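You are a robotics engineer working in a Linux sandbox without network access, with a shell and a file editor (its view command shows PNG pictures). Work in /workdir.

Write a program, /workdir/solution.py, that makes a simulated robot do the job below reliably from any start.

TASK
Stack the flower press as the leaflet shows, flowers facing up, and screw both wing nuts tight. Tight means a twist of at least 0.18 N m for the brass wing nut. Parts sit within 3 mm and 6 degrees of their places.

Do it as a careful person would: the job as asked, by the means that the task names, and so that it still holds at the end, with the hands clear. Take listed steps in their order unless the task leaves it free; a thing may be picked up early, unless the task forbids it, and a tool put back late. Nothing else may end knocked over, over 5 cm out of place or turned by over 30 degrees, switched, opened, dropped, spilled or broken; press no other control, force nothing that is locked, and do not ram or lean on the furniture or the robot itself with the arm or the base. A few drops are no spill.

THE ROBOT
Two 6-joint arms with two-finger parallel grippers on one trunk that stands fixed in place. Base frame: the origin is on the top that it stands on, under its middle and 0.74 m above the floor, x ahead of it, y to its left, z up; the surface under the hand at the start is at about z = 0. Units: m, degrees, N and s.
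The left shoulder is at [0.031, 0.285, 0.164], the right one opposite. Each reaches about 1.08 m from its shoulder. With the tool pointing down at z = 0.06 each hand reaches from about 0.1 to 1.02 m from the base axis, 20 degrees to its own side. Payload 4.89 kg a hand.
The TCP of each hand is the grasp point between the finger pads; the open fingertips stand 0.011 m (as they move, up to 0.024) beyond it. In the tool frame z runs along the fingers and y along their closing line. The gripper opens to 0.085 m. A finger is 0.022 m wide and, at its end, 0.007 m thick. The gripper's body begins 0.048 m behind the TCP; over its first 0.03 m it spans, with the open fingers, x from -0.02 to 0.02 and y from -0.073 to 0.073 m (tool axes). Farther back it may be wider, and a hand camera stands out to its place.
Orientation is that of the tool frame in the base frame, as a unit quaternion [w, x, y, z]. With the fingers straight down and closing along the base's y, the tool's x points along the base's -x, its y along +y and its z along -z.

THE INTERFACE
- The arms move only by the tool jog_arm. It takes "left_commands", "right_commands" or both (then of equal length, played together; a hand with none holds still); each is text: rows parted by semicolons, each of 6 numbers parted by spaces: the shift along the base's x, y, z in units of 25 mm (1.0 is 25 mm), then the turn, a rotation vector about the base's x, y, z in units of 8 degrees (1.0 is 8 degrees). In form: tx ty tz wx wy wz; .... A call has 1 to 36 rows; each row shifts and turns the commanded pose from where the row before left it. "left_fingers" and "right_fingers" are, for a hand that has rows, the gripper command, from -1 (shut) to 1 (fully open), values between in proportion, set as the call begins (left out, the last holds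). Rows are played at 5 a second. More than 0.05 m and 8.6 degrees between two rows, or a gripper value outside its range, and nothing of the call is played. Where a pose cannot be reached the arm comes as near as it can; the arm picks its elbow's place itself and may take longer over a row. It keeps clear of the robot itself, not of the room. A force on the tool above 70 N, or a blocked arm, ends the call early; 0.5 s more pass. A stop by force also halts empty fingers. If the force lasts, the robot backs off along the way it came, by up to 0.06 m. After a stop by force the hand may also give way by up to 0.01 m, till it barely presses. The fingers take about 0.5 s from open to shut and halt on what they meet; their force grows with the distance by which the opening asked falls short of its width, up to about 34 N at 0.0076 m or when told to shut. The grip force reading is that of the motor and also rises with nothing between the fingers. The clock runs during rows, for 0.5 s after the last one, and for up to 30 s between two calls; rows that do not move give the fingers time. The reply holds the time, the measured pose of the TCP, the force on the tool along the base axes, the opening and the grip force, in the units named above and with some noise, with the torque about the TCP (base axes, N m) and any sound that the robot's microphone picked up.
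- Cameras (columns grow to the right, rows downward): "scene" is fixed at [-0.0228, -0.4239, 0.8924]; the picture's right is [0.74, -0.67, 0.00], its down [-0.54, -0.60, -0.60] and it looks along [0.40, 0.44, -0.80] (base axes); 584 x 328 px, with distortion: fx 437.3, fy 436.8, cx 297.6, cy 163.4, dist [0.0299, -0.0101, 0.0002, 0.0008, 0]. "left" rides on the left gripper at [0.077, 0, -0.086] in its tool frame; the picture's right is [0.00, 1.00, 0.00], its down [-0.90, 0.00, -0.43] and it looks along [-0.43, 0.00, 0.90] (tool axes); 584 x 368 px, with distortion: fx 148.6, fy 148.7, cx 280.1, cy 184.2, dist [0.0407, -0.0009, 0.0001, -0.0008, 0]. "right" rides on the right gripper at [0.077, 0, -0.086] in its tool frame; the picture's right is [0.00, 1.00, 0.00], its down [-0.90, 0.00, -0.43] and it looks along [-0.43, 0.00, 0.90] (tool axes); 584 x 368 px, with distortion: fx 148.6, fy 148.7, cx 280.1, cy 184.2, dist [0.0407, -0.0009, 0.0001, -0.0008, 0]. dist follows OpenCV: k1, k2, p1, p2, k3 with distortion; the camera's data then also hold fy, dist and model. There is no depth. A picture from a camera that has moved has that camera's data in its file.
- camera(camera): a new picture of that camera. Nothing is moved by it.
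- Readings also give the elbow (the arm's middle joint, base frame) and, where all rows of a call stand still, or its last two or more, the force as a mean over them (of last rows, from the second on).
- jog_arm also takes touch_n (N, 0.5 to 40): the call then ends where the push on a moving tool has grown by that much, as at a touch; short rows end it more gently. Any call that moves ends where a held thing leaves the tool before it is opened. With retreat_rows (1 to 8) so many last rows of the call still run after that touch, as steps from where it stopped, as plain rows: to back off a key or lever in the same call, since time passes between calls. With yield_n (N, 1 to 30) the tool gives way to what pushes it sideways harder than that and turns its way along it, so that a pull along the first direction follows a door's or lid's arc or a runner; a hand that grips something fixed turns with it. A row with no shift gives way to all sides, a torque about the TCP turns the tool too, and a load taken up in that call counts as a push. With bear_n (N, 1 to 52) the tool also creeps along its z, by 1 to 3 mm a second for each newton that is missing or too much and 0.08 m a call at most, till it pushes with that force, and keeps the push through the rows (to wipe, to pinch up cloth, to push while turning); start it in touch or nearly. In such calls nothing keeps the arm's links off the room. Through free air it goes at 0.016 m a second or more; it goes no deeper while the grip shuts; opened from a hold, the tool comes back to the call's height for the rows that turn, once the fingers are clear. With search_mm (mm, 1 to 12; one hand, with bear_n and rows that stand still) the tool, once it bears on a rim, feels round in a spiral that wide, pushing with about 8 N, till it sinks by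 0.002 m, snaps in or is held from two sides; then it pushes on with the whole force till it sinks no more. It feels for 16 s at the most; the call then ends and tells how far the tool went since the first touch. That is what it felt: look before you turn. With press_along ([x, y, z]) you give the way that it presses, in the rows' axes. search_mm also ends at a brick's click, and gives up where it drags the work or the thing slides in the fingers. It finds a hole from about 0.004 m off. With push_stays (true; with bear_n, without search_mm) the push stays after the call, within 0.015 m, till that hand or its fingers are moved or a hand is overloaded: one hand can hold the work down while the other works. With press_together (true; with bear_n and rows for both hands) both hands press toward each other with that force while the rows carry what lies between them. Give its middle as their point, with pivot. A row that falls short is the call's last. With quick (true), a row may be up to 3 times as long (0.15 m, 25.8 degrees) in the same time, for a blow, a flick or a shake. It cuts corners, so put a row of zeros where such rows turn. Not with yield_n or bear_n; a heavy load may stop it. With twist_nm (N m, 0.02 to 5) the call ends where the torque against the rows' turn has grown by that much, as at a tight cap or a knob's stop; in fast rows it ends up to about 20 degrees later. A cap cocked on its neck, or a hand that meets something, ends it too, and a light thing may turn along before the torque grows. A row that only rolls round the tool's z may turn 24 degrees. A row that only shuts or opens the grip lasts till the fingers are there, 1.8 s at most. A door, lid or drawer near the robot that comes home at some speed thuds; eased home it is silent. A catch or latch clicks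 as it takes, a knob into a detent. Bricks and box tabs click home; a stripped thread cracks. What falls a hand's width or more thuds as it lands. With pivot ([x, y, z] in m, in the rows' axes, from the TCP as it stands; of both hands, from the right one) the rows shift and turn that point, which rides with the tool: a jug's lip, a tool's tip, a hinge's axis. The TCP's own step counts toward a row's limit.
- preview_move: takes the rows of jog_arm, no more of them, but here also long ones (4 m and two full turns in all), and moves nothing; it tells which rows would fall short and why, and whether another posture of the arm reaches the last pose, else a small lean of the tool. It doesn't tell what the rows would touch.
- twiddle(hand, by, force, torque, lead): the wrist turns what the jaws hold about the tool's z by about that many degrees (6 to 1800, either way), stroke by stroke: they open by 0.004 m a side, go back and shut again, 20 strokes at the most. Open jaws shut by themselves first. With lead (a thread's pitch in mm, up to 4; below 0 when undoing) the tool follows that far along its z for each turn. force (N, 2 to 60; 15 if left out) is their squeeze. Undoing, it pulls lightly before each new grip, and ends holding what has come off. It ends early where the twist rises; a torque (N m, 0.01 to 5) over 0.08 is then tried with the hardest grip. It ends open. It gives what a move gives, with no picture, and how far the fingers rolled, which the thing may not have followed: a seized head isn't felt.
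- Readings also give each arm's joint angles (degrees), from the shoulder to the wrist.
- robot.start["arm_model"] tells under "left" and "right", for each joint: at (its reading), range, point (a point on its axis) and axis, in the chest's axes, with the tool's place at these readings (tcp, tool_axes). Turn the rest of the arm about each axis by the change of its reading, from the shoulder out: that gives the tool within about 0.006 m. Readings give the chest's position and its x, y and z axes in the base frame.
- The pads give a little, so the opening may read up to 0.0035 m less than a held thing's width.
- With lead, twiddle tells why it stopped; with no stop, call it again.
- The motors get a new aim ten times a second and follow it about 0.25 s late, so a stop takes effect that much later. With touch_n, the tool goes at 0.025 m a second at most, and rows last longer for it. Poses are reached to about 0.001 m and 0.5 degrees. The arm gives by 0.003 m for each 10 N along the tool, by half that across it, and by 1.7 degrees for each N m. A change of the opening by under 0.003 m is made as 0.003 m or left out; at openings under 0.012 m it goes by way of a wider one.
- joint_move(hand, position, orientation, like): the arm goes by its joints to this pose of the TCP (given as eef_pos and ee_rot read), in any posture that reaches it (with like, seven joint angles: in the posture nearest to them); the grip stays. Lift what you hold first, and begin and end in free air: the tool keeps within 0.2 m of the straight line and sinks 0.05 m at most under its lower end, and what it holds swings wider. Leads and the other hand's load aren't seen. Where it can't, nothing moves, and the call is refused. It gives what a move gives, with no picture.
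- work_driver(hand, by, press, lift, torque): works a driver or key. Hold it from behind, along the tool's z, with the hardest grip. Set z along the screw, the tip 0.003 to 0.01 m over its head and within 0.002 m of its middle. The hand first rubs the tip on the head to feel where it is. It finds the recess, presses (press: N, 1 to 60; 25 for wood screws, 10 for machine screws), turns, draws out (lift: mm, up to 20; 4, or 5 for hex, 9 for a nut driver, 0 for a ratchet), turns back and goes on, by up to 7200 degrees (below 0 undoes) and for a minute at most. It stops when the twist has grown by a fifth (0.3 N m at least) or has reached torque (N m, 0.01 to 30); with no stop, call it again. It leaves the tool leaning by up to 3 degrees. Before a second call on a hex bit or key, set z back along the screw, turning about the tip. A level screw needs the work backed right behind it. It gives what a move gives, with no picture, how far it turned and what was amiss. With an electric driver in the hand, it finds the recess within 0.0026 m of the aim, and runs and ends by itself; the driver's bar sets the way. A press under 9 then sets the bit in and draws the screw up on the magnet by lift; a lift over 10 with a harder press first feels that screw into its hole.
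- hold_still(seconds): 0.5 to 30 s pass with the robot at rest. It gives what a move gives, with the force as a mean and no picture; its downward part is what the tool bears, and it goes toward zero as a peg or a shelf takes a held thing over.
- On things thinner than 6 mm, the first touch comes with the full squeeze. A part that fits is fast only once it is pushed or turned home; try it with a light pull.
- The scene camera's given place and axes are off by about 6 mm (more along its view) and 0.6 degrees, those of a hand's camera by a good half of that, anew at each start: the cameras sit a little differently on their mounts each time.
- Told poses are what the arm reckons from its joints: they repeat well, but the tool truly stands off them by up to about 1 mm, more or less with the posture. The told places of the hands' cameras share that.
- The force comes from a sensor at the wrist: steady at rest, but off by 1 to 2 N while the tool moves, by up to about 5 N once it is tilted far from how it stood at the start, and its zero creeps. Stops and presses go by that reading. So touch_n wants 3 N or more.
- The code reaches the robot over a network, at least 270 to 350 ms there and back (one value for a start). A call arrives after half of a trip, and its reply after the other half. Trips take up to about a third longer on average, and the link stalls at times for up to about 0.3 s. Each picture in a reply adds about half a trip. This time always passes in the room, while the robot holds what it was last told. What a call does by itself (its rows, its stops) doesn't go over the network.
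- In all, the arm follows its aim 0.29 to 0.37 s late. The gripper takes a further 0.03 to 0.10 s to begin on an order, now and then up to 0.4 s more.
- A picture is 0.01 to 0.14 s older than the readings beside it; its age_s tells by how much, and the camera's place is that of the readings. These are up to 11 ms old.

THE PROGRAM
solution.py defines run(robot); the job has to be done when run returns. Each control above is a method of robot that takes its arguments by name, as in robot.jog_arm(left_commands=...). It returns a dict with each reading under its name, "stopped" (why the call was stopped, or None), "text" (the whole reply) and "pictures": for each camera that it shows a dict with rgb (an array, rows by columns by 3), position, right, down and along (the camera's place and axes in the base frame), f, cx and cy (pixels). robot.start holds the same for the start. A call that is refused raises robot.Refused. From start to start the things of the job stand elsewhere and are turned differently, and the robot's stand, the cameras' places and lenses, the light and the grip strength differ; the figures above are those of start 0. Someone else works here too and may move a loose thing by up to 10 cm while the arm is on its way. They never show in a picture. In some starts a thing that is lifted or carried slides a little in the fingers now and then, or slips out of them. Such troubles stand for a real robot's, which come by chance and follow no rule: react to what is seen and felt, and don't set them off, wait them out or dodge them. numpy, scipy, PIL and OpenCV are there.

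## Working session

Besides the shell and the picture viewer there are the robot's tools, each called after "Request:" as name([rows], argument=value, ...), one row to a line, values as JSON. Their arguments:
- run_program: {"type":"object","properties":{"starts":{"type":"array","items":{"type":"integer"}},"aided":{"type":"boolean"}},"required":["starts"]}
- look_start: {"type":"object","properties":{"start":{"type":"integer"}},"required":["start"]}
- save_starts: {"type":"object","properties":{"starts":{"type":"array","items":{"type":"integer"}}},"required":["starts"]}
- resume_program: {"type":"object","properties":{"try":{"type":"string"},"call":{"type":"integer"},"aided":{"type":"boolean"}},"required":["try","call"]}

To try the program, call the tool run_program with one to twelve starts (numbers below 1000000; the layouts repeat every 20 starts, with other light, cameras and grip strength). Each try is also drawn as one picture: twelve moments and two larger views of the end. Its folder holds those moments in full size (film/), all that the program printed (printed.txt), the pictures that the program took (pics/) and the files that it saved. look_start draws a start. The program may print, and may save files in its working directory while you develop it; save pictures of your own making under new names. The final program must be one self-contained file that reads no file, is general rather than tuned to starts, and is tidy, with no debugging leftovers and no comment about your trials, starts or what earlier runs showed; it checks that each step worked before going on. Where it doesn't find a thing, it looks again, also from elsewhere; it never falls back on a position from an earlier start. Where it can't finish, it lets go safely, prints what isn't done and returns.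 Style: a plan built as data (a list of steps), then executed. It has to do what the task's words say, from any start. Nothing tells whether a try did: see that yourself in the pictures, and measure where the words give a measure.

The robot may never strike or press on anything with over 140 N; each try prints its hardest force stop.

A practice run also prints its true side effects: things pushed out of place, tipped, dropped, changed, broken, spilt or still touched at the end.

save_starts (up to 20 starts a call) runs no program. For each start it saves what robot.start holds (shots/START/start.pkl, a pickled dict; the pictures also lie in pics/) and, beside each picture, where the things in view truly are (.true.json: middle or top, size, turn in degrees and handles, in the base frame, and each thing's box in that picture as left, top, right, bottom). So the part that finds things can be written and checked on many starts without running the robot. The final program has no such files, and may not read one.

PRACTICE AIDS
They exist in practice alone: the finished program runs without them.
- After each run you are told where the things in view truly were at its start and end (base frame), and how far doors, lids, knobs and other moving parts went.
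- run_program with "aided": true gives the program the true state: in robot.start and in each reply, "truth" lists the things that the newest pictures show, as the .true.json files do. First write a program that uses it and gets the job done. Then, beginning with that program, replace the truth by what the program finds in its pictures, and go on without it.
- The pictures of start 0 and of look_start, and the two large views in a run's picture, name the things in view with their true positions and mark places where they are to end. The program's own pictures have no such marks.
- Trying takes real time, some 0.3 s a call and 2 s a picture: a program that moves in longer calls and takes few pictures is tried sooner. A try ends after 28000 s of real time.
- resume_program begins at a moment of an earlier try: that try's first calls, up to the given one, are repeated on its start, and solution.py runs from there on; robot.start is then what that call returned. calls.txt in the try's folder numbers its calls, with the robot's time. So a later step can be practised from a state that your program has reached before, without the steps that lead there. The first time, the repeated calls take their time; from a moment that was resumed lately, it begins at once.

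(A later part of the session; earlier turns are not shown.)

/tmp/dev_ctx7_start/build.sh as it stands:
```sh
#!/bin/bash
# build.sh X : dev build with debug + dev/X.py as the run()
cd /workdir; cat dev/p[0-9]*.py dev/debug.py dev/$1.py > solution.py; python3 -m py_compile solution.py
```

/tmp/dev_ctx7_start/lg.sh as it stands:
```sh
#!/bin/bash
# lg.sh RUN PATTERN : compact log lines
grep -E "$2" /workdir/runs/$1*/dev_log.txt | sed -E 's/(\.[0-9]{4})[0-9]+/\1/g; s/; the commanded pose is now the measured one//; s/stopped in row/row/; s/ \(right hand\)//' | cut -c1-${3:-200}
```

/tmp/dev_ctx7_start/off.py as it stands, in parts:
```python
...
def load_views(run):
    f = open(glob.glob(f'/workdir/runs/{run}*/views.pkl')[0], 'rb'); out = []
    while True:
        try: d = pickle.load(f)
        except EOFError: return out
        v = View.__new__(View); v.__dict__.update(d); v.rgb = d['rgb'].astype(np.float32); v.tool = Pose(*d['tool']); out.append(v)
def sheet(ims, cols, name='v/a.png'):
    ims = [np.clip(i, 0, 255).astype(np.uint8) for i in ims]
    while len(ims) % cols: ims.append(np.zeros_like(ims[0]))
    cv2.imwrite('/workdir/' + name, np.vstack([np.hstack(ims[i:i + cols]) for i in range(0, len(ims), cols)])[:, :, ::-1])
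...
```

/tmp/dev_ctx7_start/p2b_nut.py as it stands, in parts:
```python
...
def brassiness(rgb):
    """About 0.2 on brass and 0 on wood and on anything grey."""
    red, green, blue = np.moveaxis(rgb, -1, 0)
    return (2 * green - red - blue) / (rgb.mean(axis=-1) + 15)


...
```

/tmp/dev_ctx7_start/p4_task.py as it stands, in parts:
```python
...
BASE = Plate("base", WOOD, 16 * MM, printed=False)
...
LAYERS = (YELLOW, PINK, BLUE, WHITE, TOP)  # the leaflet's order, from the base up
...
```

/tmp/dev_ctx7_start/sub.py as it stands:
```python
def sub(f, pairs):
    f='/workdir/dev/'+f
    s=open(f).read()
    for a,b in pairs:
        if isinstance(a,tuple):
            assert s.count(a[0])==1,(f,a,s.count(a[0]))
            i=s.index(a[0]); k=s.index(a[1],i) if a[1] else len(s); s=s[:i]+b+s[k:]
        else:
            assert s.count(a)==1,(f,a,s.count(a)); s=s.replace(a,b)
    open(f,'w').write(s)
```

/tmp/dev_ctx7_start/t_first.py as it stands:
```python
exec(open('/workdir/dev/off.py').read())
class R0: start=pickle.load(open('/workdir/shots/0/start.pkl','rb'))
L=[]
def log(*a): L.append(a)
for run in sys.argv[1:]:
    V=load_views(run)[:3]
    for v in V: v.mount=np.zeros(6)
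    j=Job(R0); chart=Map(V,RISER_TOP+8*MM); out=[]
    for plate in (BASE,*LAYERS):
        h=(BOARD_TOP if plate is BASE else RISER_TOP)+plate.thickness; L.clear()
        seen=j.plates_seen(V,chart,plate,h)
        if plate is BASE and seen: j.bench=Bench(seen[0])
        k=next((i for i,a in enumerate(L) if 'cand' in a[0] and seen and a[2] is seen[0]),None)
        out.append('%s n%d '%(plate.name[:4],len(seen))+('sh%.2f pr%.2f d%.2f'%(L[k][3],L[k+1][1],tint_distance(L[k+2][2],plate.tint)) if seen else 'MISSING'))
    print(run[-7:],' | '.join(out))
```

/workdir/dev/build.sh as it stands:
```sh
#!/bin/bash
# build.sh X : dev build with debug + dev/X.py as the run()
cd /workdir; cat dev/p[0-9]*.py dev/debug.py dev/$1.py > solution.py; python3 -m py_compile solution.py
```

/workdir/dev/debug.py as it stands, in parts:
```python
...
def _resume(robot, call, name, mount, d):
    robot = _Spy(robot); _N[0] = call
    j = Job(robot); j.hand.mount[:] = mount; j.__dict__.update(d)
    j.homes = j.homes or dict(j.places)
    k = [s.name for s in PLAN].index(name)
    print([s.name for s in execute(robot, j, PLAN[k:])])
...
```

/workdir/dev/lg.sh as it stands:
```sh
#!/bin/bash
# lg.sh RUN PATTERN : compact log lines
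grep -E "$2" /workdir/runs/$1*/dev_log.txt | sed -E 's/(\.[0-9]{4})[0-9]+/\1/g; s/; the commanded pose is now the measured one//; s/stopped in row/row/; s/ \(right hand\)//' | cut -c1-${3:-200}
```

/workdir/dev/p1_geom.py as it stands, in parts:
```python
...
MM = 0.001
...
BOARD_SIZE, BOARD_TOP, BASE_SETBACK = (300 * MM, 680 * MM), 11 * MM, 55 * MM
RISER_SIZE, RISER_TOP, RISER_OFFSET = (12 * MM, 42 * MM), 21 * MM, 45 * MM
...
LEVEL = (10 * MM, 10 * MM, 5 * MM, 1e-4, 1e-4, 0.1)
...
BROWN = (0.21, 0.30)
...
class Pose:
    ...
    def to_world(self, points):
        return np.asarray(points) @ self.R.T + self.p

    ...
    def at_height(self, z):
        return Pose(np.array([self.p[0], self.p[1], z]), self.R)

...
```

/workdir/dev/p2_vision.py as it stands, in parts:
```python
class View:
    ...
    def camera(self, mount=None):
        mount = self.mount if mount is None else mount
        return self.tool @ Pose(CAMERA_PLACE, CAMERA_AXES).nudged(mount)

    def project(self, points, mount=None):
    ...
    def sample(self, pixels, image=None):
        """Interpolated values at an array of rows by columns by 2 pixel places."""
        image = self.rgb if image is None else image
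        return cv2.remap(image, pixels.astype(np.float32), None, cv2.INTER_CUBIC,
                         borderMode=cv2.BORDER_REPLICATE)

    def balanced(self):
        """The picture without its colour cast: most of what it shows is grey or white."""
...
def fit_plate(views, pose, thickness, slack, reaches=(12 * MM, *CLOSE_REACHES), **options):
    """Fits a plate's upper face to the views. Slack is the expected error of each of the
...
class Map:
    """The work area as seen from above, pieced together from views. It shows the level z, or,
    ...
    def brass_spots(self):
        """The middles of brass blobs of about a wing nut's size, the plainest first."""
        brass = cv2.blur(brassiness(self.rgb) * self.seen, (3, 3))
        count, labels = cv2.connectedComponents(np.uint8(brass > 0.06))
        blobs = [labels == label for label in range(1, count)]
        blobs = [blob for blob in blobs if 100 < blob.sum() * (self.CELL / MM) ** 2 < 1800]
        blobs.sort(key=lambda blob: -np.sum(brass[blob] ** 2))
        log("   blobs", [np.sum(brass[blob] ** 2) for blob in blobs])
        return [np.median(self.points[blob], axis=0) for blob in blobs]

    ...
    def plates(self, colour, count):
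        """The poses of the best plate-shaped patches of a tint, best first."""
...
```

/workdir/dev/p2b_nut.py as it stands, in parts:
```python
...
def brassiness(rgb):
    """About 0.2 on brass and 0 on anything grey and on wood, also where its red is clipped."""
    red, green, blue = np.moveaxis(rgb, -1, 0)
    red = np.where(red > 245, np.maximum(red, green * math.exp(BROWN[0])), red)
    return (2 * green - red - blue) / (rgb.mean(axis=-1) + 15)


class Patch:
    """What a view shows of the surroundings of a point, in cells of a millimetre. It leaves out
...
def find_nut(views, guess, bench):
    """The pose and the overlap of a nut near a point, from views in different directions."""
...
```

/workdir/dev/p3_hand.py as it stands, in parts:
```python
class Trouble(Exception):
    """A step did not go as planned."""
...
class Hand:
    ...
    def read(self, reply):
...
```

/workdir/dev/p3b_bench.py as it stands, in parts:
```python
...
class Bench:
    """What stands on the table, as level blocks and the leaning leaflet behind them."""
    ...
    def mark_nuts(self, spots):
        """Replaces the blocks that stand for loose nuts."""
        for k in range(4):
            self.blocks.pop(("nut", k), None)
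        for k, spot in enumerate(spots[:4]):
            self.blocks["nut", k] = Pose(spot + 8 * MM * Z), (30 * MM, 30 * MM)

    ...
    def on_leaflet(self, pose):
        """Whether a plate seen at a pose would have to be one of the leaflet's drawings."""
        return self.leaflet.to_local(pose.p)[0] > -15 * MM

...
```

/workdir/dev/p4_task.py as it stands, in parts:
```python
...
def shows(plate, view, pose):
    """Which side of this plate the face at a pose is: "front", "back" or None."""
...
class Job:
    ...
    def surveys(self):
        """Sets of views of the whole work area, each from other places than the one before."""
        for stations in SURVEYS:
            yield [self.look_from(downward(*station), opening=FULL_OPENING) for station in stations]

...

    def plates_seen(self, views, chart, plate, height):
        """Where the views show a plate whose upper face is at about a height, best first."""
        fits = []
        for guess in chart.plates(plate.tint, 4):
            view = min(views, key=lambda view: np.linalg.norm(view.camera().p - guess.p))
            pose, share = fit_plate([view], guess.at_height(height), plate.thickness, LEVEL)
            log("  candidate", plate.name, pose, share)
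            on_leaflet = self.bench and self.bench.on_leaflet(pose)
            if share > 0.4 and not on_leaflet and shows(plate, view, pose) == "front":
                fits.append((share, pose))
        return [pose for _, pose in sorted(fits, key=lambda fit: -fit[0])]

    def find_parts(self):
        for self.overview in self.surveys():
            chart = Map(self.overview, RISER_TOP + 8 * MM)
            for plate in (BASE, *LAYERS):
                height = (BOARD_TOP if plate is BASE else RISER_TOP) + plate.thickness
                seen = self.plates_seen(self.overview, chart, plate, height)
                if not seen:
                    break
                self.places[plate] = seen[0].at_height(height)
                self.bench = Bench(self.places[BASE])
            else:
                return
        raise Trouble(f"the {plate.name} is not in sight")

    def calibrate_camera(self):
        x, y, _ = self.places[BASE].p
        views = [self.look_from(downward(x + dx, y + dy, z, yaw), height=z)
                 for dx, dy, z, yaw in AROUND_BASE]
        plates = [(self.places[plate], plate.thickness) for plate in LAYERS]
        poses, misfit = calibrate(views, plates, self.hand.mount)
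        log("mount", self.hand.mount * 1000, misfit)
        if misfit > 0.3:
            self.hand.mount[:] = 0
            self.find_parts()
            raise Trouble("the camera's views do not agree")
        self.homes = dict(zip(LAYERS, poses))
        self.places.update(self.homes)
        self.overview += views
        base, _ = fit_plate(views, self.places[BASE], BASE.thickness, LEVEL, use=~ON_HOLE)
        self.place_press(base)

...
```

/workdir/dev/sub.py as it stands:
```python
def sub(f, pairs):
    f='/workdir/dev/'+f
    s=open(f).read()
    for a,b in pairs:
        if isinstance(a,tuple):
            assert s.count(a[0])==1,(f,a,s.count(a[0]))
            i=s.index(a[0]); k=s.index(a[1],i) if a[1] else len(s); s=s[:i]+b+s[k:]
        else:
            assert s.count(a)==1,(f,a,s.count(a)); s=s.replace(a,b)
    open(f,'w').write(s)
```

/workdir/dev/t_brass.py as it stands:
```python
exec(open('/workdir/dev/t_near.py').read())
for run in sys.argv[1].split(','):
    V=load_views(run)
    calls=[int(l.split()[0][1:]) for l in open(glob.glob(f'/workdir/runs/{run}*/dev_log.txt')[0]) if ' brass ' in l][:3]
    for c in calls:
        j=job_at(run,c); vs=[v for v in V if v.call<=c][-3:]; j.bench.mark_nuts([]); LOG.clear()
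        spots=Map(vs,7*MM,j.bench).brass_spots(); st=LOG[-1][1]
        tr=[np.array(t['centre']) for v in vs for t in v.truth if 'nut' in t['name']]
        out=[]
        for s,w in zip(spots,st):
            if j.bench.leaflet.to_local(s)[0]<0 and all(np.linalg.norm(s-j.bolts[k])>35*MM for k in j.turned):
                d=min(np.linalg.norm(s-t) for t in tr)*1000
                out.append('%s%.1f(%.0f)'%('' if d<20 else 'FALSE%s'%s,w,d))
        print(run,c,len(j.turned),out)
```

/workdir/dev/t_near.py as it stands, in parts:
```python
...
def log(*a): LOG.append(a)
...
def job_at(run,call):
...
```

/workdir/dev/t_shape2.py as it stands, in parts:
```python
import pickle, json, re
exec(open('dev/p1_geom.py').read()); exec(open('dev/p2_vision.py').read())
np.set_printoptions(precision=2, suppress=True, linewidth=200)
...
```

```bash
cd /workdir && python3 - <<'E'
exec(open('/workdir/dev/sub.py').read())
sub('p4_task.py',[
(('    def plates_seen(self','    def calibrate_camera'),'''    def plates_seen(self, views, chart, plate, height):
        """Where the views show a plate whose upper face is at about a height, best first. The
        leaflet behind the kit shows the same parts, so a nearer place counts for more."""
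        fits = []
        for guess in chart.plates(plate.tint, 4):
            view = min(views, key=lambda view: np.linalg.norm(view.camera().p - guess.p))
            pose, share = fit_plate([view], guess.at_height(height), plate.thickness, LEVEL)
            log("  candidate", plate.name, pose, share)
            with_base = plate is BASE or (not self.bench.on_leaflet(pose)
                                          and np.linalg.norm(pose.p - self.bench.board.p) < 0.38)
            if share > 0.4 and with_base and shows(plate, view, pose) == "front":
                fits.append((share - 1.5 * pose.p[0], pose))
        return [pose for _, pose in sorted(fits, key=lambda fit: -fit[0])]

    def find_parts(self):
        for self.overview in self.surveys():
            chart = Map(self.overview, RISER_TOP + 8 * MM)
            for plate in (BASE, *LAYERS):
                height = (BOARD_TOP if plate is BASE else RISER_TOP) + plate.thickness
                seen = self.plates_seen(self.overview, chart, plate, height)
                if not seen:
                    break
                self.places[plate] = seen[0].at_height(height)
                self.bench = Bench(self.places[BASE])
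            else:
                return
        raise Trouble(f"the {plate.name} is not in sight")

'''),
])
E
cat > dev/t_nutreg.py <<'E'
exec(open('/workdir/dev/t_near.py').read())
for run in sys.argv[1].split(','):
    V=load_views(run); n=0
    for l in open(glob.glob(f'/workdir/runs/{run}*/dev_log.txt')[0]):
        m=re.match(r'#(\d+) nut c \[ *(\S+) +(\S+) +(\S+) *\].* tilt (\S+) .* low \S+ (\S+) ',l)
        if not m: continue
        n+=1
        if n>int(sys.argv[2]): break
        c=int(m[1]); j=job_at(run,c); vs=[v for v in V if v.call<=c][-3:]; j.bench.mark_nuts([])
        g=np.array([float(m[k]) for k in (2,3,4)])*MM
        tr=min(((np.array(t['centre']),t['tilt']) for v in vs for t in v.truth if 'nut' in t['name']),key=lambda t:np.linalg.norm(t[0]-g))
        t0=time.time(); nut,ov=find_nut(vs,g+[0.003,-0.003,0],j.bench)
        print(run[-3:],c,'truth',tr[0]*1000,tr[1],'| old ov',m[6],'tilt',m[5],'| new',nut and ('ov %.2f tilt %.0f err %.1f'%(ov,nut.tilt,1000*np.linalg.norm(nut.to_world(9.4*MM*Z)-tr[0]))),'%.1fs'%(time.time()-t0))
E
(python3 dev/t_nutreg.py 020_start100,020_start104,020_start110,020_start101 7 > /tmp/f1.txt & python3 dev/t_nutreg.py 020_start109,020_start106,020_start107,020_start103 7 > /tmp/f2.txt; wait); cat /tmp/f1.txt /tmp/f2.txt;  python3 dev/t_first.py 013_start36 020_start109 014_start40| cut -c1-220
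```

```text
100 417 truth [410. 198.  18.] 90 | old ov 0.8103 tilt 91.6 | new ov 0.81 tilt 92 err 1.0 5.3s
100 470 truth [315. 141.  17.] 120 | old ov 0.8008 tilt 123.5 | new ov 0.81 tilt 124 err 1.3 6.5s
100 503 truth [314. 153.  17.] 120 | old ov 0.814 tilt 122.2 | new ov 0.81 tilt 122 err 0.7 6.4s
100 554 truth [360. 156.  21.] 0 | old ov 0.8048 tilt 0.9 | new ov 0.81 tilt 1 err 0.8 6.5s
100 694 truth [446. 121.  18.] 90 | old ov 0.8044 tilt 96.7 | new ov 0.80 tilt 97 err 0.8 6.1s
100 741 truth [302. 118.  25.] 107 | old ov 0.4691 tilt 105.7 | new ov 0.54 tilt 112 err 0.4 5.1s
100 759 truth [302. 118.  25.] 107 | old ov 0.4868 tilt 102.3 | new ov 0.54 tilt 112 err 0.4 5.8s
104 521 truth [377. 309.  18.] 90 | old ov 0.8108 tilt 85.2 | new ov 0.81 tilt 85 err 0.9 6.2s
104 574 truth [389. 135.  23.] 163 | old ov 0.7924 tilt 154.4 | new ov 0.79 tilt 154 err 1.5 5.4s
104 600 truth [378. 220.  21.] 180 | old ov 0.819 tilt 179.3 | new ov 0.82 tilt 179 err 1.2 5.0s
104 635 truth [379. 218.  21.] 180 | old ov 0.804 tilt 177.1 | new ov 0.80 tilt 177 err 0.5 5.6s
104 662 truth [380. 220.  21.] 180 | old ov 0.813 tilt 176.7 | new ov 0.81 tilt 177 err 0.8 6.4s
104 691 truth [379. 221.  21.] 180 | old ov 0.8134 tilt 177.1 | new ov 0.81 tilt 177 err 1.0 6.6s
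104 739 truth [446. 237.  17.] 120 | old ov 0.835 tilt 122.0 | new ov 0.83 tilt 122 err 1.0 6.8s
110 542 truth [490.  48.  18.] 90 | old ov 0.8133 tilt 92.2 | new ov 0.81 tilt 92 err 1.3 5.2s
110 595 truth [370.  90.  21.] 0 | old ov 0.7901 tilt 1.8 | new ov 0.79 tilt 2 err 0.9 5.6s
110 617 truth [315.  10.  80.] 0 | old ov 0.7452 tilt 0.9 | new ov 0.75 tilt 1 err 2.8 6.4s
110 652 truth [314.  10.  80.] 0 | old ov 0.7591 tilt 0.5 | new ov 0.76 tilt 1 err 2.7 6.2s
110 791 truth [ 501. -192.   18.] 90 | old ov 0.8038 tilt 87.2 | new ov 0.74 tilt 86 err 1.9 6.7s
110 841 truth [382.  -5.  21.] 180 | old ov 0.7635 tilt 178.7 | new ov 0.77 tilt 179 err 1.4 6.1s
110 870 truth [429. 121.  21.] 180 | old ov 0.7972 tilt 178.6 | new ov 0.80 tilt 179 err 1.5 6.9s
101 473 truth [459. 143.  18.] 90 | old ov 0.8088 tilt 84.5 | new ov 0.81 tilt 93 err 1.1 5.9s
101 526 truth [398. 100.  17.] 120 | old ov 0.8059 tilt 122.7 | new ov 0.81 tilt 123 err 0.4 6.0s
101 553 truth [266. 113.  80.] 0 | old ov 0.7695 tilt 1.3 | new ov 0.76 tilt 1 err 3.4 6.0s
101 692 truth [483.  31.  10.] 0 | old ov 0.7929 tilt 2.5 | new ov 0.80 tilt 2 err 0.7 3.5s
101 718 truth [265. 110.  80.] 0 | old ov 0.7609 tilt 1.9 | new ov 0.76 tilt 2 err 3.7 3.3s
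109 699 truth [434.  21.  18.] 90 | old ov 0.7458 tilt 83.8 | new ov 0.68 tilt 96 err 1.8 6.2s
109 725 truth [266. 113.  80.] 0 | old ov 0.725 tilt 2.1 | new ov 0.71 tilt 2 err 2.5 6.7s
109 986 truth [462. 268.  18.] 90 | old ov 0.8121 tilt 94.9 | new ov 0.78 tilt 97 err 1.1 6.3s
109 1010 truth [264. 113.  80.] 0 | old ov 0.7038 tilt 2.2 | new ov 0.70 tilt 2 err 2.8 6.6s
106 578 truth [410. -44.  18.] 90 | old ov 0.7536 tilt 98.5 | new ov 0.68 tilt 87 err 1.6 5.8s
106 607 truth [374. -40.  18.] 90 | old ov 0.7983 tilt 93.8 | new ov 0.74 tilt 91 err 1.5 6.1s
106 633 truth [267. 111.  80.] 0 | old ov 0.7769 tilt 0.8 | new ov 0.77 tilt 1 err 3.0 4.9s
106 794 truth [484. -94.   8.] 85 | old ov 0.7462 tilt 90.9 | new ov 0.75 tilt 91 err 1.1 6.5s
106 822 truth [492. -99.   8.] 85 | old ov 0.7738 tilt 86.9 | new ov 0.69 tilt 85 err 1.6 7.0s
106 848 truth [ 374. -128.   18.] 90 | old ov 0.763 tilt 99.0 | new ov 0.68 tilt 88 err 3.2 6.6s
106 870 truth [ 374. -128.   18.] 90 | old ov 0.7891 tilt 93.5 | new ov 0.70 tilt 89 err 2.6 6.9s
107 428 truth [ 367. -108.   18.] 90 | old ov 0.7984 tilt 90.7 | new ov 0.72 tilt 91 err 1.2 5.9s
107 481 truth [343. -75.  18.] 90 | old ov 0.8018 tilt 90.4 | new ov 0.77 tilt 92 err 1.6 6.3s
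107 503 truth [374. -40.  18.] 90 | old ov 0.8106 tilt 92.2 | new ov 0.81 tilt 89 err 1.0 6.7s
107 526 truth [267. 112.  80.] 0 | old ov 0.7712 tilt 3.2 | new ov 0.76 tilt 3 err 2.7 5.7s
107 681 truth [428.  84.  18.] 90 | old ov 0.818 tilt 92.3 | new ov 0.81 tilt 92 err 0.9 5.9s
107 712 truth [439.  86.  21.] 0 | old ov 0.8077 tilt 3.0 | new ov 0.80 tilt 3 err 1.1 5.2s
103 705 truth [413. 215.  18.] 90 | old ov 0.7987 tilt 89.3 | new ov 0.80 tilt 89 err 0.7 5.3s
103 757 truth [265. 122.  80.] 0 | old ov 0.7473 tilt 0.5 | new ov 0.74 tilt 1 err 3.1 5.4s
103 905 truth [434. -39.  18.] 90 | old ov 0.8019 tilt 86.4 | new ov 0.74 tilt 96 err 1.1 6.2s
103 958 truth [428.  25.  17.] 120 | old ov 0.7511 tilt 120.5 | new ov 0.75 tilt 121 err 0.6 6.9s
103 983 truth [376. -40.  17.] 120 | old ov 0.7524 tilt 124.1 | new ov 0.75 tilt 124 err 0.8 6.4s
103 1010 truth [376. -40.  17.] 120 | old ov 0.7472 tilt 123.1 | new ov 0.75 tilt 123 err 0.7 6.1s
103 1037 truth [265. 114.  80.] 0 | old ov 0.7473 tilt 1.2 | new ov 0.75 tilt 1 err 2.8 5.9s
start36 base n1 sh0.78 pr0.00 d0.08 | yell n1 sh1.00 pr0.27 d0.11 | pink n1 sh1.00 pr0.40 d0.05 | blue n1 sh1.00 pr0.28 d0.02 | whit n2 sh1.00 pr0.00 d0.00 | wood n1 sh1.00 pr0.33 d0.00
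tart109 base n1 sh0.81 pr0.00 d0.10 | yell n1 sh1.00 pr0.29 d0.10 | pink n1 sh0.76 pr0.42 d0.02 | blue n1 sh1.00 pr0.36 d0.01 | whit n1 sh1.00 pr0.00 d0.00 | wood n1 sh1.00 pr0.34 d0.05
start40 base n2 sh0.65 pr0.00 d0.10 | yell n1 sh1.00 pr0.34 d0.06 | pink n1 sh1.00 pr0.39 d0.04 | blue n1 sh1.00 pr0.26 d0.05 | whit n1 sh1.00 pr0.00 d0.05 | wood n1 sh1.00 pr0.28 d0.02
```

```bash
cd /workdir && cat > /tmp/b.py <<'E'
exec(open('/workdir/dev/t_near.py').read())
ims=[]
new=brassiness
def old(rgb):
    red, green, blue = np.moveaxis(rgb, -1, 0)
    return (2 * green - red - blue) / (rgb.mean(axis=-1) + 15)
for run,c,g in (('020_start106',848,(374,-128,18)),('020_start107',428,(367,-108,18)),('020_start110',791,(501,-192,18)),('020_start109',699,(434,21,18))):
    V=load_views(run); j=job_at(run,c); vs=[v for v in V if v.call<=c][-3:]; j.bench.mark_nuts([]); g=np.array(g)*MM
    for v in vs:
        up=lambda i: cv2.resize(np.float32(i),None,fx=2.5,fy=2.5,interpolation=cv2.INTER_NEAREST)
        brassiness=new; p=Patch(v,g,j.bench); brassiness=old; q=Patch(v,g,j.bench)
        ims+=[up(v.sample(v.project(p.points),v.balanced())),up(np.dstack([p.brass,p.brass,np.maximum(p.brass,~p.seen)])*255),up(np.dstack([q.brass]*3)*255)]
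sheet(ims,9)
E
python3 /tmp/b.py
```

```text
(no output)
```

View /workdir/v/a.png

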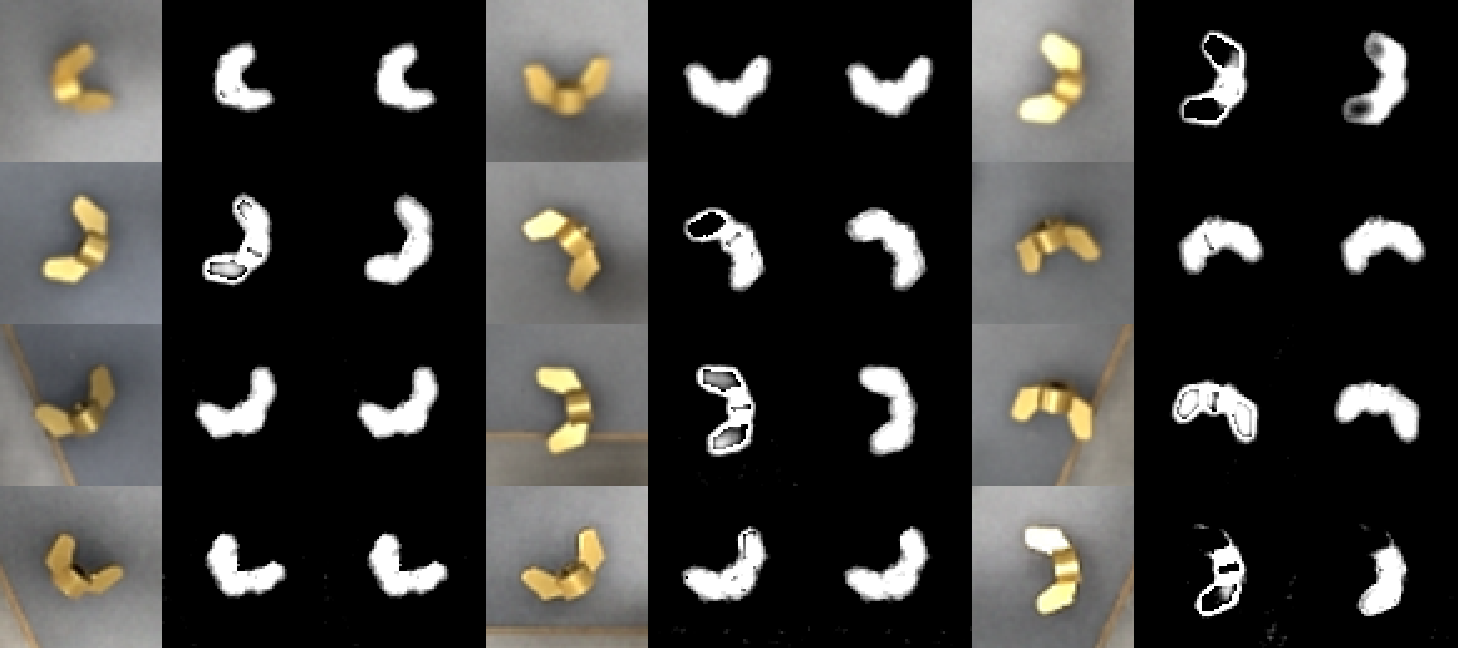

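```bash
cd /workdir && python3 - <<'E'
exec(open('/workdir/dev/sub.py').read())
sub('p2b_nut.py',[
('''    """About 0.2 on brass and 0 on anything grey and on wood, also where its red is clipped."""
    red, green, blue = np.moveaxis(rgb, -1, 0)
    red = np.where(red > 245, np.maximum(red, green * math.exp(BROWN[0])), red)
''','''    """About 0.2 on brass and 0 on wood and on anything grey."""
    red, green, blue = np.moveaxis(rgb, -1, 0)
''')])
sub('p2_vision.py',[
('''        """The middles of brass blobs of about a wing nut's size, the plainest first."""
        brass = cv2.blur(brassiness(self.rgb) * self.seen, (3, 3))
''','''        """The middles of brass blobs of about a wing nut's size, the plainest first. Wood whose
        red is clipped would look like brass, so that red is made good."""
        red, green, blue = np.moveaxis(self.rgb, -1, 0)
        red = np.where(red > 245, np.maximum(red, green * math.exp(BROWN[0])), red)
        brass = cv2.blur(brassiness(np.dstack([red, green, blue])) * self.seen, (3, 3))
''')])
E
python3 dev/t_brass.py $(ls runs | grep -E '^(016|014)' | tr '\n' ',' | sed 's/,$//') 2>&1 | tail -60; dev/lg.sh 020_start100 'STEP screw|TROUBLE screw' 100;  dev/lg.sh 020_start104 'STEP screw|TROUBLE screw' 100;  dev/lg.sh 020_start110 'STEP screw|TROUBLE screw' 100
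```

```text
014_start40 213 0 ['2.9(4)', '2.7(3)']
014_start40 393 1 ['2.3(1)']
014_start41 219 0 ['4.9(3)', '2.4(3)']
014_start41 433 1 ['2.6(4)']
014_start42 208 0 ['3.8(3)', '3.2(2)']
014_start42 406 1 ['3.5(2)']
014_start43 229 0 ['4.6(1)', '3.1(2)']
014_start43 430 1 ['6.1(2)']
014_start46 225 0 ['2.6(2)', '2.2(4)']
014_start46 403 1 ['1.6(5)']
014_start48 223 0 ['3.9(2)', '2.8(5)']
014_start48 382 0 ['3.9(1)', '2.4(5)']
014_start48 619 1 ['2.8(5)']
014_start50 241 0 ['2.3(1)', '2.1(3)']
014_start50 290 0 ['3.7(3)', '2.3(3)']
014_start51 221 0 ['6.5(1)', '4.3(4)']
014_start51 387 1 ['3.3(4)']
014_start53 222 0 ['4.2(3)', '3.6(2)']
014_start53 394 1 ['4.3(1)']
014_start55 223 0 ['4.4(3)', '3.9(5)']
014_start55 311 0 ['4.0(4)', '1.2(4)']
014_start55 470 1 ['4.3(4)']
014_start57 215 0 ['5.1(1)', '4.0(4)']
014_start57 389 1 ['3.6(4)']
014_start58 244 0 ['2.7(3)', '2.7(6)']
014_start58 426 1 ['3.0(2)']
016_start41 226 0 ['4.1(1)', '2.5(3)']
016_start41 494 1 ['2.9(3)']
016_start42 214 0 ['3.8(3)', '3.3(1)']
016_start42 409 1 ['3.2(1)']
016_start46 216 0 ['2.7(3)', '2.3(4)']
016_start46 384 1 ['1.5(5)']
016_start48 246 0 ['4.0(4)', '2.3(5)']
016_start48 423 1 ['2.3(5)']
016_start50 226 0 ['2.8(1)', '2.5(5)']
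016_start50 431 1 ['2.4(1)']
016_start50 480 1 ['2.5(3)']
016_start55 220 0 ['3.9(5)', '3.7(4)']
016_start55 424 1 ['3.7(4)']
016_start62 213 0 ['3.0(1)', '3.0(3)']
016_start62 418 1 ['2.7(3)']
016_start65 224 0 ['2.7(2)', '2.5(2)']
016_start65 395 1 ['2.2(2)']
016_start68 219 0 ['4.9(2)', '1.8(5)']
016_start68 469 1 ['1.6(5)']
016_start72 265 0 ['4.2(2)', '3.8(3)']
016_start72 432 1 ['4.3(1)']
#392 STEP screw the first wing nut tight 730.6
#433 TROUBLE screw the first wing nut tight test drop
#436 STEP screw the first wing nut tight 809.2
#484 TROUBLE screw the first wing nut tight the part slipped out of the fingers
#487 STEP screw the first wing nut tight 896.4
#517 TROUBLE screw the first wing nut tight the part slipped out of the fingers
#520 STEP screw the first wing nut tight 962.1
#669 STEP screw the second wing nut tight 1239
#704 TROUBLE screw the second wing nut tight the part slipped out of the fingers
#707 STEP screw the second wing nut tight 1315
#777 TROUBLE screw the second wing nut tight no loose wing nut is in sight
#780 STEP screw the second wing nut tight 1456
#850 TROUBLE screw the second wing nut tight no loose wing nut is in sight
#853 STEP screw the second wing nut tight 1597
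#923 TROUBLE screw the second wing nut tight no loose wing nut is in sight
#926 STEP screw the second wing nut tight 1740
#996 TROUBLE screw the second wing nut tight no loose wing nut is in sight
#999 STEP screw the second wing nut tight 1882
#1069 TROUBLE screw the second wing nut tight no loose wing nut is in sight
#1072 STEP screw the second wing nut tight 2026
#1142 TROUBLE screw the second wing nut tight no loose wing nut is in sight
#1145 STEP screw the second wing nut tight 2169
#1215 TROUBLE screw the second wing nut tight no loose wing nut is in sight
#496 STEP screw the first wing nut tight 966.2
#537 TROUBLE screw the first wing nut tight test drop
#540 STEP screw the first wing nut tight 1054
#616 TROUBLE screw the first wing nut tight the part slipped out of the fingers
#619 STEP screw the first wing nut tight 1207
#702 TROUBLE screw the first wing nut tight the part slipped out of the fingers
#705 STEP screw the first wing nut tight 1378
#752 TROUBLE screw the first wing nut tight the part slipped out of the fingers
#755 STEP screw the first wing nut tight 1474
#928 STEP screw the second wing nut tight 1812
#969 TROUBLE screw the second wing nut tight test drop
#972 STEP screw the second wing nut tight 1897
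#1042 TROUBLE screw the second wing nut tight no loose wing nut is in sight
#1045 STEP screw the second wing nut tight 2047
#1115 TROUBLE screw the second wing nut tight no loose wing nut is in sight
#1118 STEP screw the second wing nut tight 2198
#1188 TROUBLE screw the second wing nut tight no loose wing nut is in sight
#1191 STEP screw the second wing nut tight 2348
#1261 TROUBLE screw the second wing nut tight no loose wing nut is in sight
#1264 STEP screw the second wing nut tight 2499
#1334 TROUBLE screw the second wing nut tight no loose wing nut is in sight
#1337 STEP screw the second wing nut tight 2650
#1407 TROUBLE screw the second wing nut tight no loose wing nut is in sight
#1410 STEP screw the second wing nut tight 2802
#1480 TROUBLE screw the second wing nut tight no loose wing nut is in sight
#517 STEP screw the first wing nut tight 1004
#558 TROUBLE screw the first wing nut tight test drop
#561 STEP screw the first wing nut tight 1087
#766 STEP screw the second wing nut tight 1481
#804 TROUBLE screw the second wing nut tight test drop
#807 STEP screw the second wing nut tight 1561
#1006 TROUBLE screw the second wing nut tight the nut does not go onto its bolt
#1009 STEP screw the second wing nut tight 1942
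#1179 TROUBLE screw the second wing nut tight the nut does not go onto its bolt
#1182 STEP screw the second wing nut tight 2279
#1353 TROUBLE screw the second wing nut tight the nut does not go onto its bolt
#1356 STEP screw the second wing nut tight 2607
#1532 TROUBLE screw the second wing nut tight the nut does not go onto its bolt
#1535 STEP screw the second wing nut tight 2945
#1702 TROUBLE screw the second wing nut tight the nut does not go onto its bolt
#1705 STEP screw the second wing nut tight 3277
#1886 TROUBLE screw the second wing nut tight the nut does not go onto its bolt
#1889 STEP screw the second wing nut tight 3624
#2063 TROUBLE screw the second wing nut tight the nut does not go onto its bolt
```

```bash
cd /workdir && cat > dev/resume.sh <<'E'
#!/bin/bash
# resume.sh RUN:CALL [RUN:CALL ...] : builds a solution that resumes at these step starts (CALL = number of a STEP line in dev_log)
cd /workdir; python3 - "$@" <<'P'
import sys,glob
out=['def run(robot):','    cases=[']
for a in sys.argv[1:]:
    run,call=a.split(':'); d=glob.glob('runs/%s*/'%run)[0]
    rows=[l.rstrip('\n').split('\t') for l in open(d+'states.txt')]
    r=min((x for x in rows if 'let go' not in x[1]),key=lambda x:abs(int(x[0])-int(call)))
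    t=[float(l.split()[1]) for l in open(d+'calls.txt') if l.split()[0]==r[0]][0]
    out.append('      (%r, lambda: _resume(robot, %s, %r, %s, %s)),'%(t,*r)); print(run,'call',r[0],r[1],t)
out+=['    ]','    min(cases,key=lambda c:abs(c[0]-robot.start["clock"]))[1]()']
open('dev/res.py','w').write('\n'.join(out)+'\n')
P
dev/build.sh res
E
dev/resume.sh 020_start100:707 020_start104:972 020_start110:1009
```

```text
020_start100 call 708 screw the second wing nut tight 1316.4
020_start104 call 973 screw the second wing nut tight 1898.3
020_start110 call 1010 screw the second wing nut tight 1943.0
```

Request:
resume_program(try="020_start100", call=708, aided=true)

```text
start 100: the program ran to its end; ended at 2264 s after 498 calls; force stops 0; side effects: none; picture: runs/021_start100/film.png
truly, at the start (base frame, m): yellow blotter pad middle [0.22, -0.19, 0.025], turned -90.0 degrees; pink blotter pad middle [0.305, 0.27, 0.025], turned -90.0 degrees; blue blotter pad middle [0.305, -0.19, 0.025], turned -90.0 degrees; white cover pad middle [0.22, 0.27, 0.025], turned -90.0 degrees; flower press top middle [0.37, 0.04, 0.027], turned -90.0 degrees; brass wing nut middle [0.412, 0.2, 0.019], turned -132.0 degrees; brass wing nut middle [0.446, 0.119, 0.019], turned 101.0 degrees; flower press leaflet middle [0.595, 0.026, 0.133], turned -92.0 degrees; grey project board middle [0.32, 0.04, 0.011], turned -90.0 degrees; flower press base middle [0.265, 0.04, 0.045], turned -90.0 degrees
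truly, at the end (base frame, m): yellow blotter pad middle [0.264, 0.041, 0.031], turned -91.0 degrees; pink blotter pad middle [0.264, 0.04, 0.039], turned -90.0 degrees; blue blotter pad middle [0.264, 0.042, 0.047], turned 90.0 degrees; white cover pad middle [0.265, 0.041, 0.055], turned -91.0 degrees; flower press top middle [0.266, 0.041, 0.065], turned -91.0 degrees; brass wing nut middle [0.264, -0.032, 0.08], turned 14.0 degrees; brass wing nut middle [0.266, 0.112, 0.08], turned 141.0 degrees; flower press base middle [0.265, 0.04, 0.045], turned -91.0 degrees; grey project board middle [0.32, 0.04, 0.011], turned -90.0 degrees; flower press leaflet middle [0.595, 0.026, 0.133], turned -92.0 degrees
screw the second wing nut tight: the nut had to be pushed clear
screw the second wing nut tight: the nut had to be pushed clear
screw the second wing nut tight: the nut is no longer where it was
screw the second wing nut tight: the nut is no longer where it was
screw the second wing nut tight: the part slipped out of the fingers
screw the second wing nut tight: the part slipped out of the fingers
screw the second wing nut tight: the part slipped out of the fingers
nut 2: 0.35 N m after 6.2 turns
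nut 2: 0.40 N m after 6.2 turns
nut 1: 0.29 N m after 6.2 turns
[]
```

Request:
resume_program(try="020_start104", call=973, aided=true)

```text
start 104: the program ran to its end; ended at 2670 s after 357 calls; force stops 0; side effects: none; picture: runs/022_start104/film.png
truly, at the start (base frame, m): yellow blotter pad middle [0.22, -0.14, 0.025], turned -90.0 degrees; pink blotter pad middle [0.305, 0.32, 0.025], turned -90.0 degrees; blue blotter pad middle [0.305, -0.14, 0.025], turned -90.0 degrees; white cover pad middle [0.22, 0.32, 0.025], turned -90.0 degrees; flower press top middle [0.37, 0.09, 0.027], turned -90.0 degrees; brass wing nut middle [0.378, 0.311, 0.019], turned 64.0 degrees; brass wing nut middle [0.439, -0.046, 0.019], turned -86.0 degrees; flower press leaflet middle [0.593, 0.145, 0.133], turned -93.0 degrees; grey project board middle [0.32, 0.09, 0.011], turned -90.0 degrees; flower press base middle [0.265, 0.09, 0.045], turned -90.0 degrees
truly, at the end (base frame, m): yellow blotter pad middle [0.264, 0.09, 0.031], turned 89.0 degrees; pink blotter pad middle [0.264, 0.09, 0.039], turned -91.0 degrees; blue blotter pad middle [0.264, 0.089, 0.047], turned -90.0 degrees; white cover pad middle [0.264, 0.089, 0.055], turned -91.0 degrees; flower press top middle [0.265, 0.09, 0.065], turned -91.0 degrees; brass wing nut middle [0.264, 0.018, 0.08], turned -9.0 degrees; brass wing nut middle [0.266, 0.162, 0.08], turned -175.0 degrees; flower press base middle [0.265, 0.09, 0.045], turned -91.0 degrees; grey project board middle [0.32, 0.09, 0.011], turned -90.0 degrees; flower press leaflet middle [0.593, 0.145, 0.133], turned -93.0 degrees
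screw the second wing nut tight: the nut had to be pushed clear
screw the second wing nut tight: the nut had to be pushed clear
screw the second wing nut tight: the nut had to be pushed clear
screw the second wing nut tight: the nut is no longer where it was
screw the second wing nut tight: the nut is no longer where it was
nut 2: 0.29 N m after 6.1 turns
nut 2: 0.30 N m after 6.2 turns
nut 1: 0.29 N m after 6.2 turns
[]
```

Request:
resume_program(try="020_start110", call=1010, aided=true)

```text
start 110: the program ran to its end; ended at 2370 s after 234 calls; force stops 0; side effects: none; picture: runs/023_start110/film.png
truly, at the start (base frame, m): yellow blotter pad middle [0.27, -0.24, 0.025], turned -90.0 degrees; pink blotter pad middle [0.355, 0.22, 0.025], turned -90.0 degrees; blue blotter pad middle [0.355, -0.24, 0.025], turned -90.0 degrees; white cover pad middle [0.27, 0.22, 0.025], turned -90.0 degrees; flower press top middle [0.42, -0.01, 0.027], turned -90.0 degrees; brass wing nut middle [0.488, 0.048, 0.019], turned 22.0 degrees; brass wing nut middle [0.504, -0.192, 0.019], turned 11.0 degrees; flower press leaflet middle [0.651, -0.01, 0.133], turned -90.0 degrees; grey project board middle [0.37, -0.01, 0.011], turned -90.0 degrees; flower press base middle [0.315, -0.01, 0.045], turned -90.0 degrees
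truly, at the end (base frame, m): yellow blotter pad middle [0.315, -0.008, 0.031], turned -90.0 degrees; pink blotter pad middle [0.315, -0.008, 0.039], turned -90.0 degrees; blue blotter pad middle [0.315, -0.008, 0.047], turned 90.0 degrees; white cover pad middle [0.315, -0.01, 0.055], turned 89.0 degrees; flower press top middle [0.315, -0.009, 0.065], turned -91.0 degrees; brass wing nut middle [0.314, -0.081, 0.08], turned -27.0 degrees; brass wing nut middle [0.316, 0.063, 0.08], turned -11.0 degrees; flower press base middle [0.315, -0.009, 0.045], turned -91.0 degrees; grey project board middle [0.37, -0.01, 0.011], turned -90.0 degrees; flower press leaflet middle [0.651, -0.01, 0.133], turned -90.0 degrees
nut 2: 0.29 N m after 6.1 turns
nut 2: 0.31 N m after 6.2 turns
nut 1: 0.35 N m after 6.2 turns
[]
```

```bash
cd /workdir; dev/lg.sh 021_start100 'TROUBLE|nut c|nut None|nudged|grasp|close|took|set down' 210 | head -40; echo; dev/lg.sh 022_start104 'TROUBLE|nut c|nut None|nudged|grasp|close|took|set down' 210 | head -30; echo;  dev/lg.sh 023_start110 'TROUBLE|nut c|nut None|nudged|grasp|close|took|set down' 210 | head -20
```

```text
#724 nut None 0 (((0.264 -0.032 0.08) 19 0) ((0.302 0.118 0.025) 140 107))
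#742 nut c [302.1 118.5  26.4] axis head 61 tilt 104.4 roll 41.3 span 138 low 12.0 0.8022 (((0.264 -0.032 0.08) 19 0) ((0.302 0.118 0.025) 140 107))
#746 nudged P([0.2894 0.1509 0.0544] yaw -135.0 tilt 180.0) [0.7068 -0.7074 -0.0000] [21.05 -21.64 0.0000] [0.2000 1.10 -0.5000]
#747 TROUBLE screw the second wing nut tight the nut had to be pushed clear
#766 nut c [306.2 120.6  18.5] axis head 43 tilt 139.9 roll -3.0 span 136 low 9.5 0.6486 (((0.264 -0.032 0.08) 19 0) ((0.306 0.12 0.019) 138 139))
#784 nut c [306.  121.   17.7] axis head 48 tilt 142.3 roll -0.2 span -42 low 9.3 0.7846 (((0.264 -0.032 0.08) 19 0) ((0.306 0.12 0.019) 138 139))
#788 nudged P([0.3131 0.0920 0.0360] yaw 180.0 tilt 180.0) [0.0005 1.0000 0.0000] [0.5963 2.40 -0.1000] [0.1000 0.1000 -0.7000]
#789 TROUBLE screw the second wing nut tight the nut had to be pushed clear
#808 nut c [306.7 129.5  17.1] axis head 45 tilt 127.2 roll -0.1 span 135 low 10.1 0.7912 (((0.264 -0.032 0.08) 19 0) ((0.306 0.129 0.017) 135 120))
#810 grasp 0.0346 ([-0.0494 0.0493 0.0000] 45.08) [0.3103 0.1330 0.0351] True
#813 close [0.4163 -4.54 0.0001] 17.95 0.6802
#813 TROUBLE screw the second wing nut tight the nut is no longer where it was
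#832 nut c [306.8 129.3  17.2] axis head 47 tilt 125.2 roll 2.2 span 135 low 9.9 0.7824 (((0.264 -0.032 0.08) 19 0) ((0.306 0.129 0.017) 135 120))
#834 grasp 0.0346 ([-0.2543 0.3329 0.0000] -142.6) [0.3114 0.1341 0.0367] True
#837 close [-2.68 -1.50 -0.0012] 3.149 0.8151
#837 TROUBLE screw the second wing nut tight the nut is no longer where it was
#856 nut c [306.7 129.4  16.7] axis head 44 tilt 125.5 roll -0.3 span 135 low 9.8 0.7872 (((0.264 -0.032 0.08) 19 0) ((0.306 0.129 0.017) 135 120))
#856 grasp 0.0346 ([0.0000 -0.0000 0.0000] 44.62) [0.3123 0.1349 0.0345] True
#859 close [0.3214 1.15 0.0014] 2.552 0.5576
#867    took 0.0346 0.0345 True [-0.8631 -0.0134 0.1615] [-2.10 -1.20 9.00]
#868 TROUBLE screw the second wing nut tight the part slipped out of the fingers
#887 nut None 0 (((0.264 -0.032 0.08) 19 0) ((0.366 0.115 0.017) -116 120))
#905 nut c [365.2 115.2  17.5] axis head 155 tilt 121.4 roll 2.2 span -116 low 10.6 0.788 (((0.264 -0.032 0.08) 19 0) ((0.366 0.115 0.017) -116 120))
#906 grasp 0.0346 ([0.0000 -0.0000 0.0000] -42.14) [0.3585 0.1192 0.0343] True
#909 close [0.4356 0.0868 -0.0028] 0.8968 0.8071
#917    took 0.0346 0.034 True [-0.7305 -0.0862 -0.0668] [-1.10 -0.8000 8.50]
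#920 set down row 6: the force on the tool changed by as much as was asked; the commanded pose now lies on the row's line, as far along as the tool got [0.2444 0.5054 0.7528] 0.034 [-0.3000 0.9000 0.6000]
#932 nut c [375.5 171.9  17.3] axis head -159 tilt 124.8 roll 2.7 span -71 low 9.9 0.8108 (((0.264 -0.032 0.08) 19 0) ((0.376 0.172 0.017) -71 120))
#932 grasp 0.0346 ([-0.0657 -0.0235 0.0000] 19.67) [0.3717 0.1720 0.0360] True
#935 close [0.1790 -0.2240 -0.0147] 2.147 0.8126
#943    took 0.0346 0.0345 True [0.0604 0.3962 0.1863] [-2.30 1.70 4.80]
#944 TROUBLE screw the second wing nut tight the part slipped out of the fingers
#963 nut c [364.7 164.5  16.9] axis head -163 tilt 125.3 roll -1.1 span 107 low 9.8 0.781 (((0.264 -0.032 0.08) 19 0) ((0.365 0.165 0.017) -73 120))
#963 grasp 0.0346 ([0.0000 -0.0000 0.0000] -163.3) [0.3613 0.1634 0.0344] True
#967 close [0.3273 1.13 -0.0038] 3.505 0.8181
#975    took 0.0346 0.0345 True [-0.5748 -0.0252 -0.0325] [0.0000 0.7000 5.00]
#978 set down row 6: the force on the tool changed by as much as was asked; the commanded pose now lies on the row's line, as far along as the tool got [-0.1532 -0.3232 2.41] 0.0345 [-0.1000 1.10 0.1000]
#990 nut c [371.6 169.6  16.7] axis head -176 tilt 124.4 roll 2.3 span -88 low 9.4 0.7986 (((0.264 -0.032 0.08) 19 0) ((0.372 0.169 0.017) -88 120))
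#992 grasp 0.0346 ([0.0184 -0.4185 0.0000] 2.52) [0.3631 0.1691 0.0369] True
#995 close [0.1637 -0.5002 0.0047] 2.489 0.8322

#989 nut None 0 (((0.264 0.018 0.08) -8 0) ((0.3 0.021 0.021) -122 164))
#1007 nut c [300.1  21.4  20. ] axis head -27 tilt 166.0 roll -1.3 span -122 low 10.3 0.7442 (((0.264 0.018 0.08) -8 0) ((0.3 0.021 0.021) -122 164))
#1011 nudged P([0.3157 0.0521 0.0353] yaw 180.0 tilt 180.0) [-0.0008 -1.0000 -0.0000] [-0.0938 -3.60 0.4000] [0.3000 0.6000 -0.3000]
#1012 TROUBLE screw the second wing nut tight the nut had to be pushed clear
#1031 nut c [299.9  13.4  22.4] axis head 26 tilt 179.7 roll 0.3 span 58 low 13.2 0.8025 (((0.264 0.018 0.08) -8 0) ((0.3 0.013 0.021) -121 180))
#1036 nudged P([0.3159 0.0451 0.0376] yaw -0.0 tilt 180.0) [-0.0008 -1.0000 0.0000] [0.5062 -1.90 0.8000] [0.0000 -0.3000 0.2000]
#1037 TROUBLE screw the second wing nut tight the nut had to be pushed clear
#1056 nut c [298.9  10.2  22.7] axis head -155 tilt 178.7 roll 1.2 span -123 low 13.1 0.8303 (((0.264 0.018 0.08) -8 0) ((0.299 0.01 0.021) -123 180))
#1061 nudged P([0.3149 0.0415 0.0374] yaw -0.0 tilt 180.0) [-0.0008 -1.0000 0.0000] [0.5062 -29.50 0.4000] [0.1000 0.6000 1.00]
#1062 TROUBLE screw the second wing nut tight the nut had to be pushed clear
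#1081 nut c [298.8 -18.6  15.1] axis head 126 tilt 126.6 roll -1.2 span -143 low 7.9 0.7952 (((0.264 0.018 0.08) -8 0) ((0.298 -0.019 0.017) -145 120))
#1081 grasp 0.0346 ([0.0000 -0.0000 0.0000] -53.43) [0.2967 -0.0156 0.0344] True
#1084 close [0.0000 0.0000 0.0000] 2.537e-09 0
#1084 TROUBLE screw the second wing nut tight the nut is no longer where it was
#1103 nut c [299.  -18.8  14.9] axis head 125 tilt 126.2 roll -3.5 span -142 low 7.1 0.7895 (((0.264 0.018 0.08) -8 0) ((0.298 -0.019 0.017) -145 120))
#1103 grasp 0.0346 ([0.0424 -0.0555 0.0000] -52.65) [0.2984 -0.0200 0.0361] True
#1106 close [0.0000 -0.0000 0.0000] 1.459e-12 0
#1106 TROUBLE screw the second wing nut tight the nut is no longer where it was
#1125 nut c [298.9 -18.7  15.2] axis head 125 tilt 124.1 roll -1.8 span -144 low 8.1 0.7939 (((0.264 0.018 0.08) -8 0) ((0.298 -0.019 0.017) -145 120))
#1125 grasp 0.0346 ([0.0563 0.0413 -0.0000] 126.3) [0.2976 -0.0169 0.0351] True
#1128 close [0.1810 -1.84 -0.0095] 1.78 0.7135
#1133    took 0.0346 0.0344 True [-0.0206 -0.2280 0.0705] [-3.20 -2.30 12.00]
#1136 set down row 6: the force on the tool changed by as much as was asked; the commanded pose now lies on the row's line, as far along as the tool got [0.3494 0.1976 0.4722] 0.0344 [0.4000 0.7000 0.7000]
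#1148 nut c [375.5 -40.4  17.1] axis head -177 tilt 121.9 roll -0.3 span -87 low 10.7 0.7727 (((0.264 0.018 0.08) -8 0) ((0.376 -0.041 0.017) -87 120))
#1149 grasp 0.0346 ([0.0200 -0.4184 0.0000] 2.738) [0.3669 -0.0408 0.0369] True
#1152 close [0.4768 0.0417 -0.0013] 0.9269 0.7193
#1157    took 0.0346 0.0344 True [-0.9597 0.0062 0.8335] [0.6000 0.8000 5.50]
#1160 set down row 6: the force on the tool changed by as much as was asked; the commanded pose now lies on the row's line, as far along as the tool got [0.2800 0.3818 0.3090] 0.0344 [-0.4000 -0.5000 0.8000]
#1172 nut c [265.4 111.3  82.5] axis head 118 tilt 0.8 roll -0.5 span 171 low 73.0 0.7783 (((0.264 0.018 0.08) -8 0) ((0.265 0.111 0.08) -9 0))
#1172 grasp 0.015 ([0.0000 -0.0000 0.0000] -9.231) [0.2654 0.1113 0.0980] False

#1026 nut c [428.9 121.8  21.6] axis head 14 tilt 177.1 roll -1.4 span -105 low 11.9 0.8001 (((0.314 -0.081 0.08) -18 0) ((0.428 0.121 0.021) -105 180))
#1026 grasp 0.015 ([-0.0178 -0.0675 0.0000] -104.8) [0.4276 0.1221 0.0420] False
#1029 close [0.0757 -0.9794 -0.0008] 0.763 0.8228
#1034    took 0.015 0.0153 False [-0.1167 0.3447 0.1394] [0.6000 0.4000 -1.30]
#1037 set down row 6: the force on the tool changed by as much as was asked; the commanded pose now lies on the row's line, as far along as the tool got [0.5188 0.4890 -0.1498] 0.0153 [1.20 0.9000 0.6000]
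#1049 nut c [435.7 120.8  17.4] axis head -178 tilt 124.2 roll -0.8 span 91 low 10.5 0.8038 (((0.314 -0.081 0.08) -18 0) ((0.436 0.12 0.017) -90 120))
#1050 grasp 0.0346 ([0.0085 -0.4188 0.0000] 1.165) [0.4271 0.1206 0.0369] True
#1053 close [0.6048 -0.1447 0.0055] 1.501 0.8135
#1061    took 0.0346 0.0343 True [-0.8952 1.20 -0.1705] [-1.20 1.80 3.70]
#1064 set down row 6: the force on the tool changed by as much as was asked; the commanded pose now lies on the row's line, as far along as the tool got [0.1083 -0.5361 1.34] 0.0343 [1.90 -0.2000 0.8000]
#1076 nut c [318.   14.7  82.8] axis head 159 tilt 1.3 roll 1.3 span -9 low 73.2 0.7447 (((0.314 -0.081 0.08) -18 0) ((0.318 0.015 0.08) -10 0))
#1076 grasp 0.015 ([0.0000 -0.0000 0.0000] 171) [0.3180 0.0147 0.0980] False
#1079 close [-1.61 0.1795 -0.0083] 2.403 0.7513
#1090    took 0.015 0.0153 False [-0.3025 -0.0332 -0.6348] [1.20 0.9000 -0.7000]
```

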